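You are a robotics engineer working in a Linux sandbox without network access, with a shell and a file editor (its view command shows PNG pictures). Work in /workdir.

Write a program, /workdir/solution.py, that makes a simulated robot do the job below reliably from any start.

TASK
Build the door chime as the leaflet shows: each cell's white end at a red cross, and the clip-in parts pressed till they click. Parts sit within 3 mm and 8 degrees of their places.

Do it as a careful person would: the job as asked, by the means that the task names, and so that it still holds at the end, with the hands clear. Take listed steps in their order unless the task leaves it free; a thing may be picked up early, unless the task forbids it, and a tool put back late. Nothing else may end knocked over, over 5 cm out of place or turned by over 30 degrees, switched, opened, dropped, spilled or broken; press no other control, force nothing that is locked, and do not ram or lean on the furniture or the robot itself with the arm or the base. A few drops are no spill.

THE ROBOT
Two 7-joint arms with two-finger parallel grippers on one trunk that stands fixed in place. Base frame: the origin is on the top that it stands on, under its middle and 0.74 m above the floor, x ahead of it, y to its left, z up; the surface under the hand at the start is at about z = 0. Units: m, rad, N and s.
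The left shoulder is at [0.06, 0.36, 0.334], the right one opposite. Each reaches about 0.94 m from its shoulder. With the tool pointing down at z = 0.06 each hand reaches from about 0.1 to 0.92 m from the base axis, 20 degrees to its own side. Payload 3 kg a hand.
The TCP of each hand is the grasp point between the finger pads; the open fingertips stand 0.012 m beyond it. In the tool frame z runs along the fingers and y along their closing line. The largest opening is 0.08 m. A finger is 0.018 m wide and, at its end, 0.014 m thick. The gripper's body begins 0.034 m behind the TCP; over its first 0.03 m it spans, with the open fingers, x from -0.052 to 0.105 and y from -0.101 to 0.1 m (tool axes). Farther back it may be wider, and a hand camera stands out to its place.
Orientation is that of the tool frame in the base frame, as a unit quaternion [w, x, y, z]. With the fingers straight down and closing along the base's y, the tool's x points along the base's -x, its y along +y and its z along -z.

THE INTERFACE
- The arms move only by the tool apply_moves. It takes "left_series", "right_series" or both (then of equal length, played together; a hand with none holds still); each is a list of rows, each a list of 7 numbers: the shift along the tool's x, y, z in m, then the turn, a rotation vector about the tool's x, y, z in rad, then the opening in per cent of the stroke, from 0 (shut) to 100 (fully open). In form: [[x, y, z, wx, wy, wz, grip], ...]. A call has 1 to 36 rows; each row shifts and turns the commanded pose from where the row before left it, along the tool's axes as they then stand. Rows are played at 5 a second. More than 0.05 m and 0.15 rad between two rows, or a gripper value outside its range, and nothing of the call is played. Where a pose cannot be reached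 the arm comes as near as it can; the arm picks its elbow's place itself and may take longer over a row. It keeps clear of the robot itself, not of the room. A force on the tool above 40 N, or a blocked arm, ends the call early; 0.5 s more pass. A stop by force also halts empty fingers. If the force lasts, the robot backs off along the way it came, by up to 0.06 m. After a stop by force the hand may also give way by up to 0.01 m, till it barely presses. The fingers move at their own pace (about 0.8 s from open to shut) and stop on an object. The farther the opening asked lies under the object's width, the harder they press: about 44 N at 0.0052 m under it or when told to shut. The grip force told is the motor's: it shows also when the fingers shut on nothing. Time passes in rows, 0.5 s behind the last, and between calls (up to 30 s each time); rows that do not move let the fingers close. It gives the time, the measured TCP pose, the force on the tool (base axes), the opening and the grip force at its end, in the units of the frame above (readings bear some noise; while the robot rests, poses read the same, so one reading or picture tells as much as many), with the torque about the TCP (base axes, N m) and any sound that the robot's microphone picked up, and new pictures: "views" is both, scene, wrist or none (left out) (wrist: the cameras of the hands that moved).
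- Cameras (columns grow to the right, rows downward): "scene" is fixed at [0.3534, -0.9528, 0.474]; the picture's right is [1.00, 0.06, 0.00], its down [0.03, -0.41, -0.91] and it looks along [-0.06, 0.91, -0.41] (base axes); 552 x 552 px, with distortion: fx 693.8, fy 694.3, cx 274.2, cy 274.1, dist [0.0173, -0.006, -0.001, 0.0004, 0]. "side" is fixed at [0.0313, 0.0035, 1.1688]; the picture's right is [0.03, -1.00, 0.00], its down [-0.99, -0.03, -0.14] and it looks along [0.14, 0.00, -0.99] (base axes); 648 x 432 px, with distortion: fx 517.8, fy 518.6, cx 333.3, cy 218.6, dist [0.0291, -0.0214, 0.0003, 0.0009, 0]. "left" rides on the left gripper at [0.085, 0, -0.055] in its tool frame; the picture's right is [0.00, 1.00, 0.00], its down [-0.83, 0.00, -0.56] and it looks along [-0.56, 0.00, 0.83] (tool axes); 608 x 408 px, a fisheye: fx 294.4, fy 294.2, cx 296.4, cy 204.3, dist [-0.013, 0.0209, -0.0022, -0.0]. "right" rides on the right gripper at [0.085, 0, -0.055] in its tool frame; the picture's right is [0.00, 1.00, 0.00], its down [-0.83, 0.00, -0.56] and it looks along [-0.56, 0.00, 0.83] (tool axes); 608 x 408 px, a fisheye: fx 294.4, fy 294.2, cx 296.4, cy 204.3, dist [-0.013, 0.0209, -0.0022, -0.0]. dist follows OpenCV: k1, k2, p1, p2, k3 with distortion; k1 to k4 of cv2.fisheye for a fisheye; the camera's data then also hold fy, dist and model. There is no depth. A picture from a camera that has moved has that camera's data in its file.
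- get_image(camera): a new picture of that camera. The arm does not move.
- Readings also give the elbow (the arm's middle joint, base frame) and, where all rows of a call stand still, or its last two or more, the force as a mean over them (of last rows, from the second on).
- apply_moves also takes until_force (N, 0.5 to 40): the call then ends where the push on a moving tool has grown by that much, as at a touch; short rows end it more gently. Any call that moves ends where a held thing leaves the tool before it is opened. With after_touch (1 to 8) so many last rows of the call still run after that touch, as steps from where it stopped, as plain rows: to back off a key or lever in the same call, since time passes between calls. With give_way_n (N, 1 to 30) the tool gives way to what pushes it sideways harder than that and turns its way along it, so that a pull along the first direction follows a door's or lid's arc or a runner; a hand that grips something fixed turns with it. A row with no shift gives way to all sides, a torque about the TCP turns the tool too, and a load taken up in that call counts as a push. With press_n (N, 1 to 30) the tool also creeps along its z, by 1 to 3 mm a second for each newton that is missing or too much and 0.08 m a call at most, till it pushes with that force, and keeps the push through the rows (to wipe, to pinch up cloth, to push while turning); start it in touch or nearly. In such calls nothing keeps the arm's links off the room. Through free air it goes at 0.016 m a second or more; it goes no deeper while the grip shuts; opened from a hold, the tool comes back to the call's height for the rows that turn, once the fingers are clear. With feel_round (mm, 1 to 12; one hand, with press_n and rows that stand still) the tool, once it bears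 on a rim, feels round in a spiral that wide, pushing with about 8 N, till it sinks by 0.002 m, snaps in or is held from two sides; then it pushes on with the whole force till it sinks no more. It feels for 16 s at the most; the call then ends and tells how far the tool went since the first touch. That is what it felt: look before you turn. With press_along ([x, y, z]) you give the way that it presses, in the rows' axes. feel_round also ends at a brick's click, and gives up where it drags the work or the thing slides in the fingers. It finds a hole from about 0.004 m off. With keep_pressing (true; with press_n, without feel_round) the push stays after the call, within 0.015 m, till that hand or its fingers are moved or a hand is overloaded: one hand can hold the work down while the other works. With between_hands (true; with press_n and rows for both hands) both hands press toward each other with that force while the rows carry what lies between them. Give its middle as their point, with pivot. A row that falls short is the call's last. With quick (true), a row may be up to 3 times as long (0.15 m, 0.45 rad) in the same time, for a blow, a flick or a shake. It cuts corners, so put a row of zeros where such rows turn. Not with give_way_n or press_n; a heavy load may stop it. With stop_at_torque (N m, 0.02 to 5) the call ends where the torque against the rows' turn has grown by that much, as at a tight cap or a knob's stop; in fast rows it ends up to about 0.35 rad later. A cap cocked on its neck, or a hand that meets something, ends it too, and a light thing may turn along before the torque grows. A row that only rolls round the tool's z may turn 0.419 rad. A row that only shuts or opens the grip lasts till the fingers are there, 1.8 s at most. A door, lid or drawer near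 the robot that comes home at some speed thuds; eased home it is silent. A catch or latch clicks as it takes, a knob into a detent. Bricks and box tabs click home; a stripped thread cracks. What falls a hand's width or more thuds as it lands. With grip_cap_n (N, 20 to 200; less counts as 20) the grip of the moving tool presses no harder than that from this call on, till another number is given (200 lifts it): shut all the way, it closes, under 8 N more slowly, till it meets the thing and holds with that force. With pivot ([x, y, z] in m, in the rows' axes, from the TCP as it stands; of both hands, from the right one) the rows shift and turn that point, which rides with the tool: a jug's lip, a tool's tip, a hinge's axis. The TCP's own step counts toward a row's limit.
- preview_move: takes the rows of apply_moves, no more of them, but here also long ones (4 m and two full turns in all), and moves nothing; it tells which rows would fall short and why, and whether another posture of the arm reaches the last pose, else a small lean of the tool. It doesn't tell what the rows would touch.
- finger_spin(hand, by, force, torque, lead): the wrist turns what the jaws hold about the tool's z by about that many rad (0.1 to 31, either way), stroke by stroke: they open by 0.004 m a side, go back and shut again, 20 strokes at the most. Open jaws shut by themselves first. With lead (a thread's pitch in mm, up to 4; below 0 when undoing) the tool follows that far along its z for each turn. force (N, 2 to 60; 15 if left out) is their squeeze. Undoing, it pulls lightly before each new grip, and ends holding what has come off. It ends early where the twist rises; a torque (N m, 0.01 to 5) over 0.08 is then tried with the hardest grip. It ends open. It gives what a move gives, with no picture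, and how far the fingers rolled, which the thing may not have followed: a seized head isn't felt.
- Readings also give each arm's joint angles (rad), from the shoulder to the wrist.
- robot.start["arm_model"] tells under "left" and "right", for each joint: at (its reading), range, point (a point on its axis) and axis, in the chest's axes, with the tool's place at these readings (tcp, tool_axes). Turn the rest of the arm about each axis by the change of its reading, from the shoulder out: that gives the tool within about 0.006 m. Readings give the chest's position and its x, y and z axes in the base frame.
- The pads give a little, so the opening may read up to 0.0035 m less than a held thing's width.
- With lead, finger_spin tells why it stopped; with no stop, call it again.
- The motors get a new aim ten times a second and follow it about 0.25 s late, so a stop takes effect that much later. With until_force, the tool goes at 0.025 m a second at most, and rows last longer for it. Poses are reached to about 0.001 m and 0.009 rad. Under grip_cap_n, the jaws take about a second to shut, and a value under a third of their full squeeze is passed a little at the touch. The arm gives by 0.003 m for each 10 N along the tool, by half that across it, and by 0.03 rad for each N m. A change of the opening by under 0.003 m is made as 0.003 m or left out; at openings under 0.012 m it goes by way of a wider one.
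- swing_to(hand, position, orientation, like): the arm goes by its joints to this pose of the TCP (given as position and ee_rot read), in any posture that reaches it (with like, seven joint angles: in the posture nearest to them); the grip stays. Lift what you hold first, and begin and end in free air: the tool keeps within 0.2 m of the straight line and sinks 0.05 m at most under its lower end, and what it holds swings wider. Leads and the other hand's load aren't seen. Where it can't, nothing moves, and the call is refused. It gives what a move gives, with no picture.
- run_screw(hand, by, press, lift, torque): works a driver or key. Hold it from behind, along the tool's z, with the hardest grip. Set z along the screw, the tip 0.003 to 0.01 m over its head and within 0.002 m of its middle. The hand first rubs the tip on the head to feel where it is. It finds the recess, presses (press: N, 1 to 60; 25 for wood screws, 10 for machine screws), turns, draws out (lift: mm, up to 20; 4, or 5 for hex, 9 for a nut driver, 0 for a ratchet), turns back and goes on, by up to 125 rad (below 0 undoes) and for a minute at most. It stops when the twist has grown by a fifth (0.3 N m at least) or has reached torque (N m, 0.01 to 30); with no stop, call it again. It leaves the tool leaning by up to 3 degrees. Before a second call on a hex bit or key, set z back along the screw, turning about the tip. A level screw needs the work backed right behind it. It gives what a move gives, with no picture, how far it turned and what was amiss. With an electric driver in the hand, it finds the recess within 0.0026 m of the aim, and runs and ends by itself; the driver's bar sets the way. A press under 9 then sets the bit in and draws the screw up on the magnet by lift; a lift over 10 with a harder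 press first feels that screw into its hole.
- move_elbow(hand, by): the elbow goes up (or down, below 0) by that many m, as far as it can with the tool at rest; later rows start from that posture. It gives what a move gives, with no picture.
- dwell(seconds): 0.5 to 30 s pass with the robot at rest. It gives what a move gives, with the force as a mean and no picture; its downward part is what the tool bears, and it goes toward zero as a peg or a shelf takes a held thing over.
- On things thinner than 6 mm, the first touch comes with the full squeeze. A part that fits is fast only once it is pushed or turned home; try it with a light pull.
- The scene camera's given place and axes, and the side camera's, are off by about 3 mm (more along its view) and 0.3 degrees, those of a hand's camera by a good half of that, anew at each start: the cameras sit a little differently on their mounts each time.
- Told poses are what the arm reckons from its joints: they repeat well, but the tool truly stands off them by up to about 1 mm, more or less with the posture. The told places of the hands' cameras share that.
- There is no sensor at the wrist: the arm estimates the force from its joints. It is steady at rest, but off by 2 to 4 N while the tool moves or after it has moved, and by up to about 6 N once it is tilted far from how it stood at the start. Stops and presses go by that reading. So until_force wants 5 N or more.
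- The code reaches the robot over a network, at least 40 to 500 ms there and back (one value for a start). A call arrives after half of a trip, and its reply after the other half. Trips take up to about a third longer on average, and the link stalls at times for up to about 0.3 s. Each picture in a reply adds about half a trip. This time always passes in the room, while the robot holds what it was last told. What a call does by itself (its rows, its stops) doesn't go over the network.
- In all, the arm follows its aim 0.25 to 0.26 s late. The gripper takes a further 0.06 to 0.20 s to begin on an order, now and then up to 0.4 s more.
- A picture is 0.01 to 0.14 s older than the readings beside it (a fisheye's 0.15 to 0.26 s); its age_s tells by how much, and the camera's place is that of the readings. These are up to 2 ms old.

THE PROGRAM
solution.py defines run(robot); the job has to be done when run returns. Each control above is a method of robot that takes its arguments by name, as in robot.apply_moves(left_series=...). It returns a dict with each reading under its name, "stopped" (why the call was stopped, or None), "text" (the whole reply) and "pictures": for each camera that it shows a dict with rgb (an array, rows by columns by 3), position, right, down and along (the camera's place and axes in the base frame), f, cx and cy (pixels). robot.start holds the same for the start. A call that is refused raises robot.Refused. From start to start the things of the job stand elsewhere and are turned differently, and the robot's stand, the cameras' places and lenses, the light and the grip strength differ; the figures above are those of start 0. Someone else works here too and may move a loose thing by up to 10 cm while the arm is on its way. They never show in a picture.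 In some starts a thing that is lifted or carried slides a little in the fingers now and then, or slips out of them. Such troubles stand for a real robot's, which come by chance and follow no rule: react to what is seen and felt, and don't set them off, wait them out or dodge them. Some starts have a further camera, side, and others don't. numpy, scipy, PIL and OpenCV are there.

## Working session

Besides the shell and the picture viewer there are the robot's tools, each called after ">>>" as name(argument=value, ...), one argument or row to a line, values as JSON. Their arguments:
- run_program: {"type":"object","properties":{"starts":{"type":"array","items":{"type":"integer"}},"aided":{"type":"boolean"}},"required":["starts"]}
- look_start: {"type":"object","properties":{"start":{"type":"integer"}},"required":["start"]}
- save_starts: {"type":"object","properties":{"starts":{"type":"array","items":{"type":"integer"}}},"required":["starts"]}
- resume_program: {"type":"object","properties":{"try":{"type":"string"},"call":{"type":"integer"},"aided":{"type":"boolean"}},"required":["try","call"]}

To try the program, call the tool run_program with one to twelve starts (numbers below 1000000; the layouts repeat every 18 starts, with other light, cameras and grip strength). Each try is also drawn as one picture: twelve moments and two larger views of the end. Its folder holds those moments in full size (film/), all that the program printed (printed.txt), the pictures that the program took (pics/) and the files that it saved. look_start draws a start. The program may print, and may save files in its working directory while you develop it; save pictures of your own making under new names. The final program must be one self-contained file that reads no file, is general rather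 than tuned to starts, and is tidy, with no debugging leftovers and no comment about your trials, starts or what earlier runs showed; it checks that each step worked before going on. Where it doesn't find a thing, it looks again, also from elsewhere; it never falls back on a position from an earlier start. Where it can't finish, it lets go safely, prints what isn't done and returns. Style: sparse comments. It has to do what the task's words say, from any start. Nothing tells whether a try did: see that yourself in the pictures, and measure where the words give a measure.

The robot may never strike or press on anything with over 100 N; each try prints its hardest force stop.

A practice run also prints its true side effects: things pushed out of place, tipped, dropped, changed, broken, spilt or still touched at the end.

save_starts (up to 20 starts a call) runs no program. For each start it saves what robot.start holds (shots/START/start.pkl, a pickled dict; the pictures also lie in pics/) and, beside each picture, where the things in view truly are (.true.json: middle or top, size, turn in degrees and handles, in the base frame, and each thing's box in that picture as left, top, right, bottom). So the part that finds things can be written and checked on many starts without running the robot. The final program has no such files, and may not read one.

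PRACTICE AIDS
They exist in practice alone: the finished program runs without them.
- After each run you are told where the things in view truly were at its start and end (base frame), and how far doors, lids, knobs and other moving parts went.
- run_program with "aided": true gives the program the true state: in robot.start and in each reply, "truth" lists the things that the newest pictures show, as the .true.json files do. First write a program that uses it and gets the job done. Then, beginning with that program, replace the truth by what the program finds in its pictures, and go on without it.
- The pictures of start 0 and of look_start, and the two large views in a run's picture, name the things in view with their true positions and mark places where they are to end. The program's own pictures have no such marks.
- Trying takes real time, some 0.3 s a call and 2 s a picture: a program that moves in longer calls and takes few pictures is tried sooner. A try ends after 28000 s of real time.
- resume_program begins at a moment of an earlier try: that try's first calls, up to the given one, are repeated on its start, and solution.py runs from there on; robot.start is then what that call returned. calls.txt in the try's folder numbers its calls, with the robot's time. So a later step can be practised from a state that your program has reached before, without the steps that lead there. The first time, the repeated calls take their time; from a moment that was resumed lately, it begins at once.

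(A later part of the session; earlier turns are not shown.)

View /workdir/v/a.png

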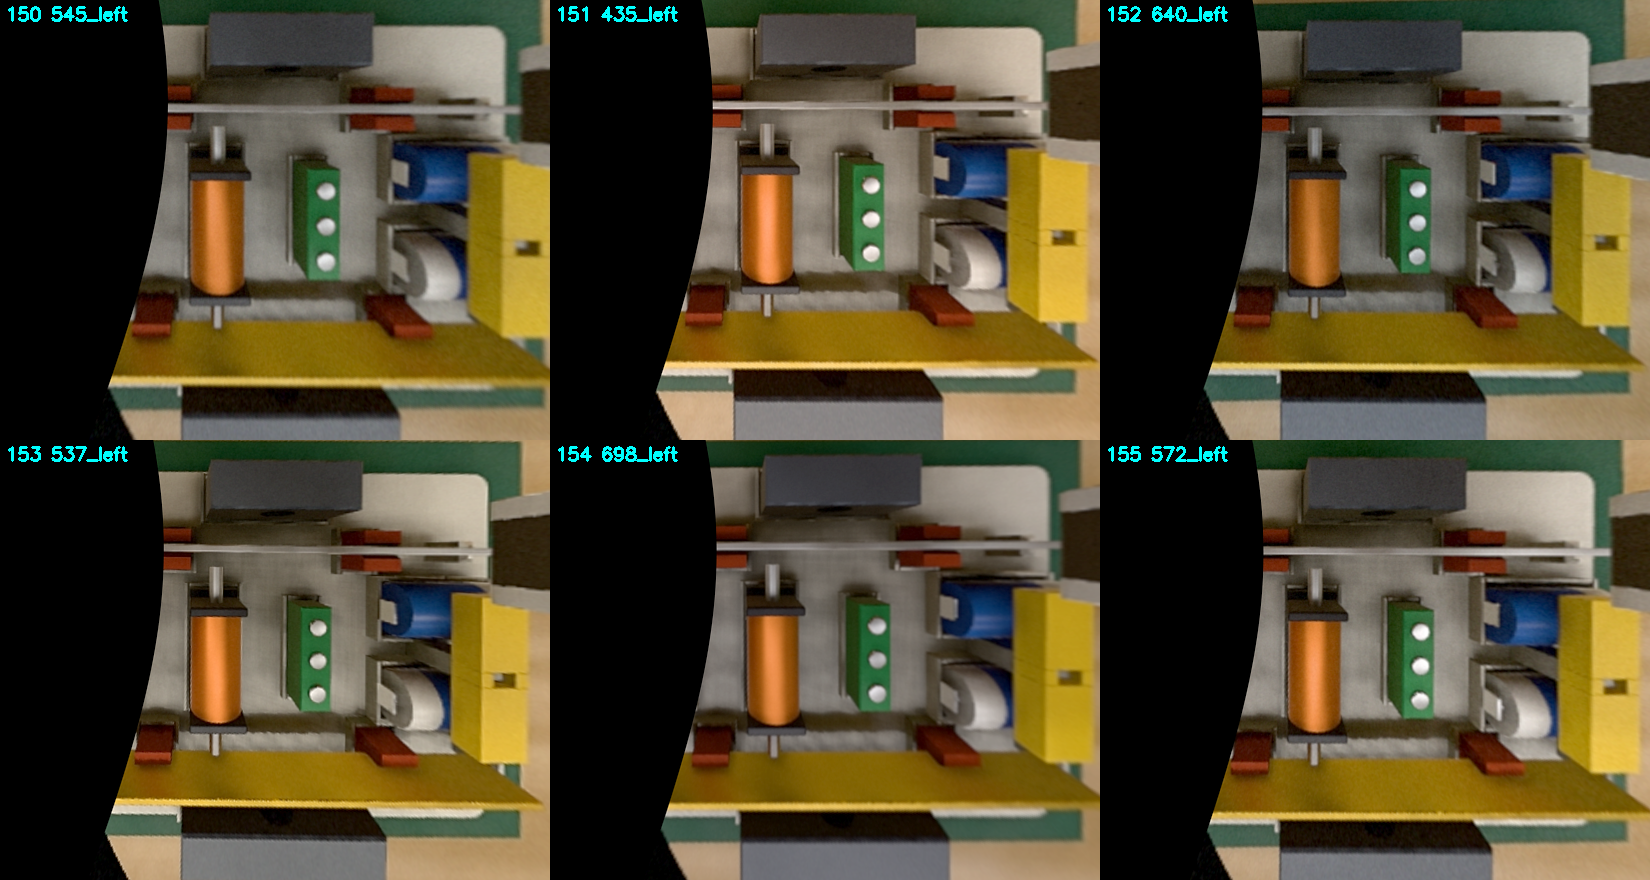

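View /workdir/v/b.png

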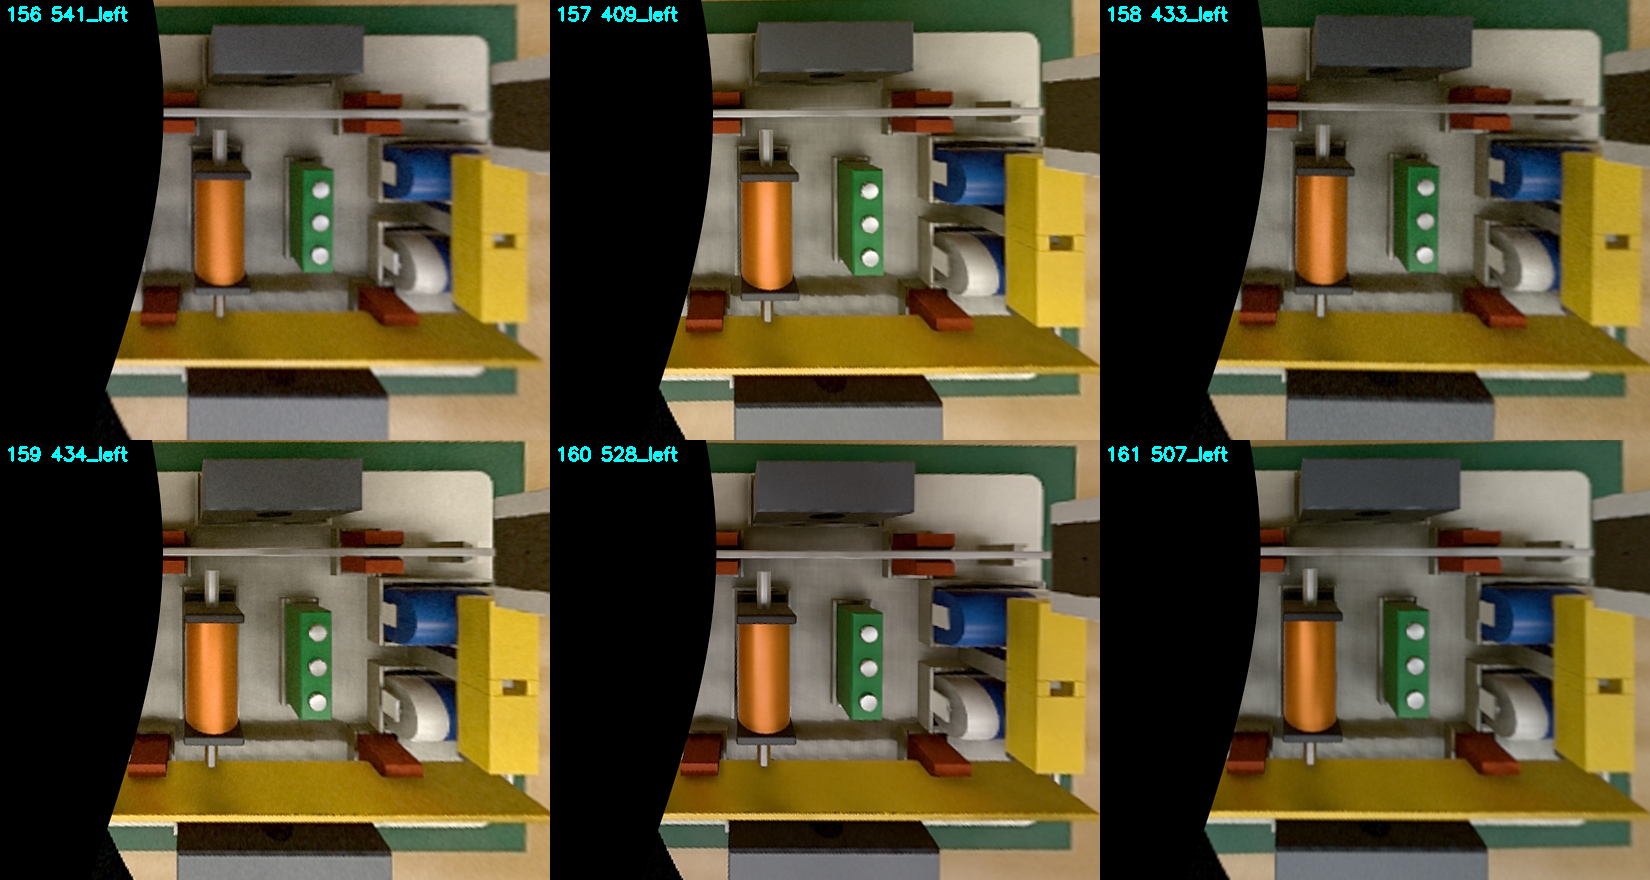

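```bash
cd /workdir; export OMP_NUM_THREADS=1; cat > /tmp/f3.py <<'E'
import sys,json,glob,cv2,numpy as np
sys.path.insert(0,'/tmp'); from m import PL
def tile(s,ur,pick,h):
    o,a=PL[s]; u,v=np.meshgrid(np.linspace(*ur,200),np.linspace(55,-55,220)); z=(o+np.exp(1j*a)*(u+1j*v))/1e3
    P=np.stack([z.real,z.imag,np.full(u.shape,h)],-1).reshape(-1,3); best=None
    fs=[f for f in sorted(glob.glob(f'runs/031_start{s}/pics/*.json'),key=lambda f:int(f.split('/')[-1].split('_')[0])) if 'left' in f or 'right' in f]
    for f in fs[pick]:
        j=json.load(open(f)); R=np.array([j['right'],j['down'],j['along']]); c=(P-j['position'])@R.T
        if c[:,2].min()<.02: continue
        K=np.array([[j['f'],0,j['cx']],[0,j['fy'],j['cy']],[0,0,1.]])
        px=cv2.fisheye.projectPoints(c[None],np.zeros(3),np.zeros(3),K,np.array(j['dist'][:4],float))[0].reshape(220,200,2).astype(np.float32)
        d=P.mean(0)-j['position']
        score=((px[...,0]>0)&(px[...,0]<607)&(px[...,1]>0)&(px[...,1]<275)).mean()-np.linalg.norm(d)-d[2]/np.linalg.norm(d)
        if best is None or score>best[0]: best=(score,f,px)
    im=cv2.remap(cv2.imread(best[1][:-4]+'png'),best[2],None,cv2.INTER_CUBIC); im=(255*(im/255)**.75).astype(np.uint8)
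    cv2.putText(im,f"{s} {best[1].split('/')[-1][:-5]}",(3,14),0,.45,(255,0,0),1); return im
T=[np.hstack([tile(s,(33,133),slice(2,16),.007),tile(s,(-115,-15),slice(-30,None),.024)]) for s in range(150,162)]
cv2.imwrite('v/a.png',np.vstack([np.hstack(T[i:i+4]) for i in (0,4,8)]))
E
python /tmp/f3.py; for d in runs/031_*; do echo ${d: -3} drops $(grep -c "left the tool\|slipped" $d/printed.txt) slides $(grep -c "has slid" $d/printed.txt) lift $(grep -c "did not come" $d/printed.txt) met $(grep -c "met something" $d/printed.txt); done; cat runs/031_*/printed.txt | sed 's/the [a-z]* arm stopped.*left the tool.*/left the tool/' | sort | uniq -c; cmp solution.py runs/031_start161/solution.py && echo unchanged
```

```text
150 drops 2 slides 0 lift 0 met 0
151 drops 0 slides 0 lift 0 met 0
152 drops 1 slides 1 lift 1 met 0
153 drops 2 slides 1 lift 0 met 0
154 drops 3 slides 3 lift 2 met 0
155 drops 4 slides 2 lift 0 met 1
156 drops 2 slides 3 lift 0 met 0
157 drops 0 slides 0 lift 0 met 0
158 drops 0 slides 0 lift 0 met 0
159 drops 0 slides 0 lift 0 met 0
160 drops 1 slides 1 lift 0 met 0
161 drops 4 slides 0 lift 2 met 0
     12 The door chime is built.
     19 left the tool
      4 the bar mount has slid in the fingers; trying again
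      5 the bar mount is not where it was; trying again
      6 the cell has slid in the fingers; trying again
      1 the coil is not where it was; trying again
      1 the fingers did not get the bar mount; trying again
      1 the fingers met something on their way to the bar mount; trying again
      3 the long resonator did not come along; trying again
      1 the long resonator is not where it was; trying again
      2 the short tone bar did not come along; trying again
      1 the terminal block has slid in the fingers; trying again
unchanged
```

View /workdir/v/a.png

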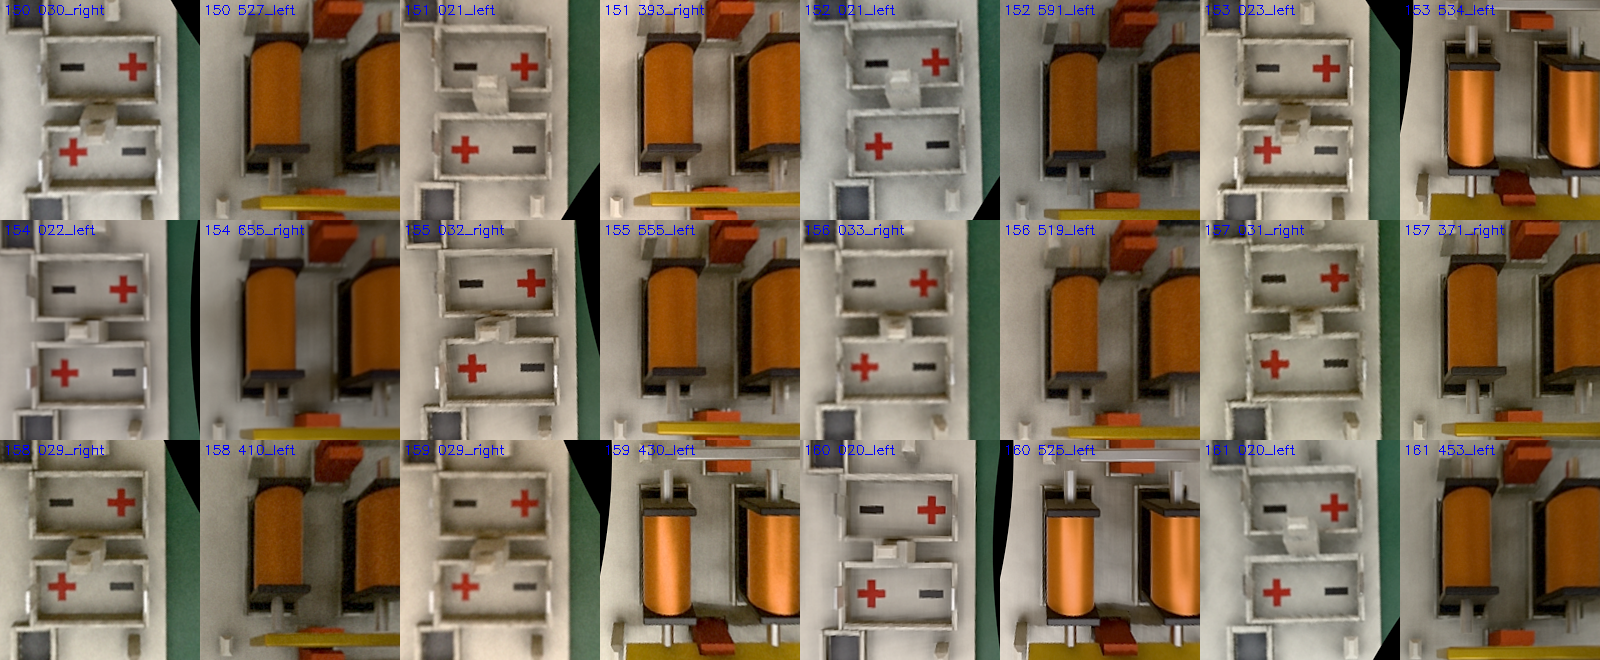

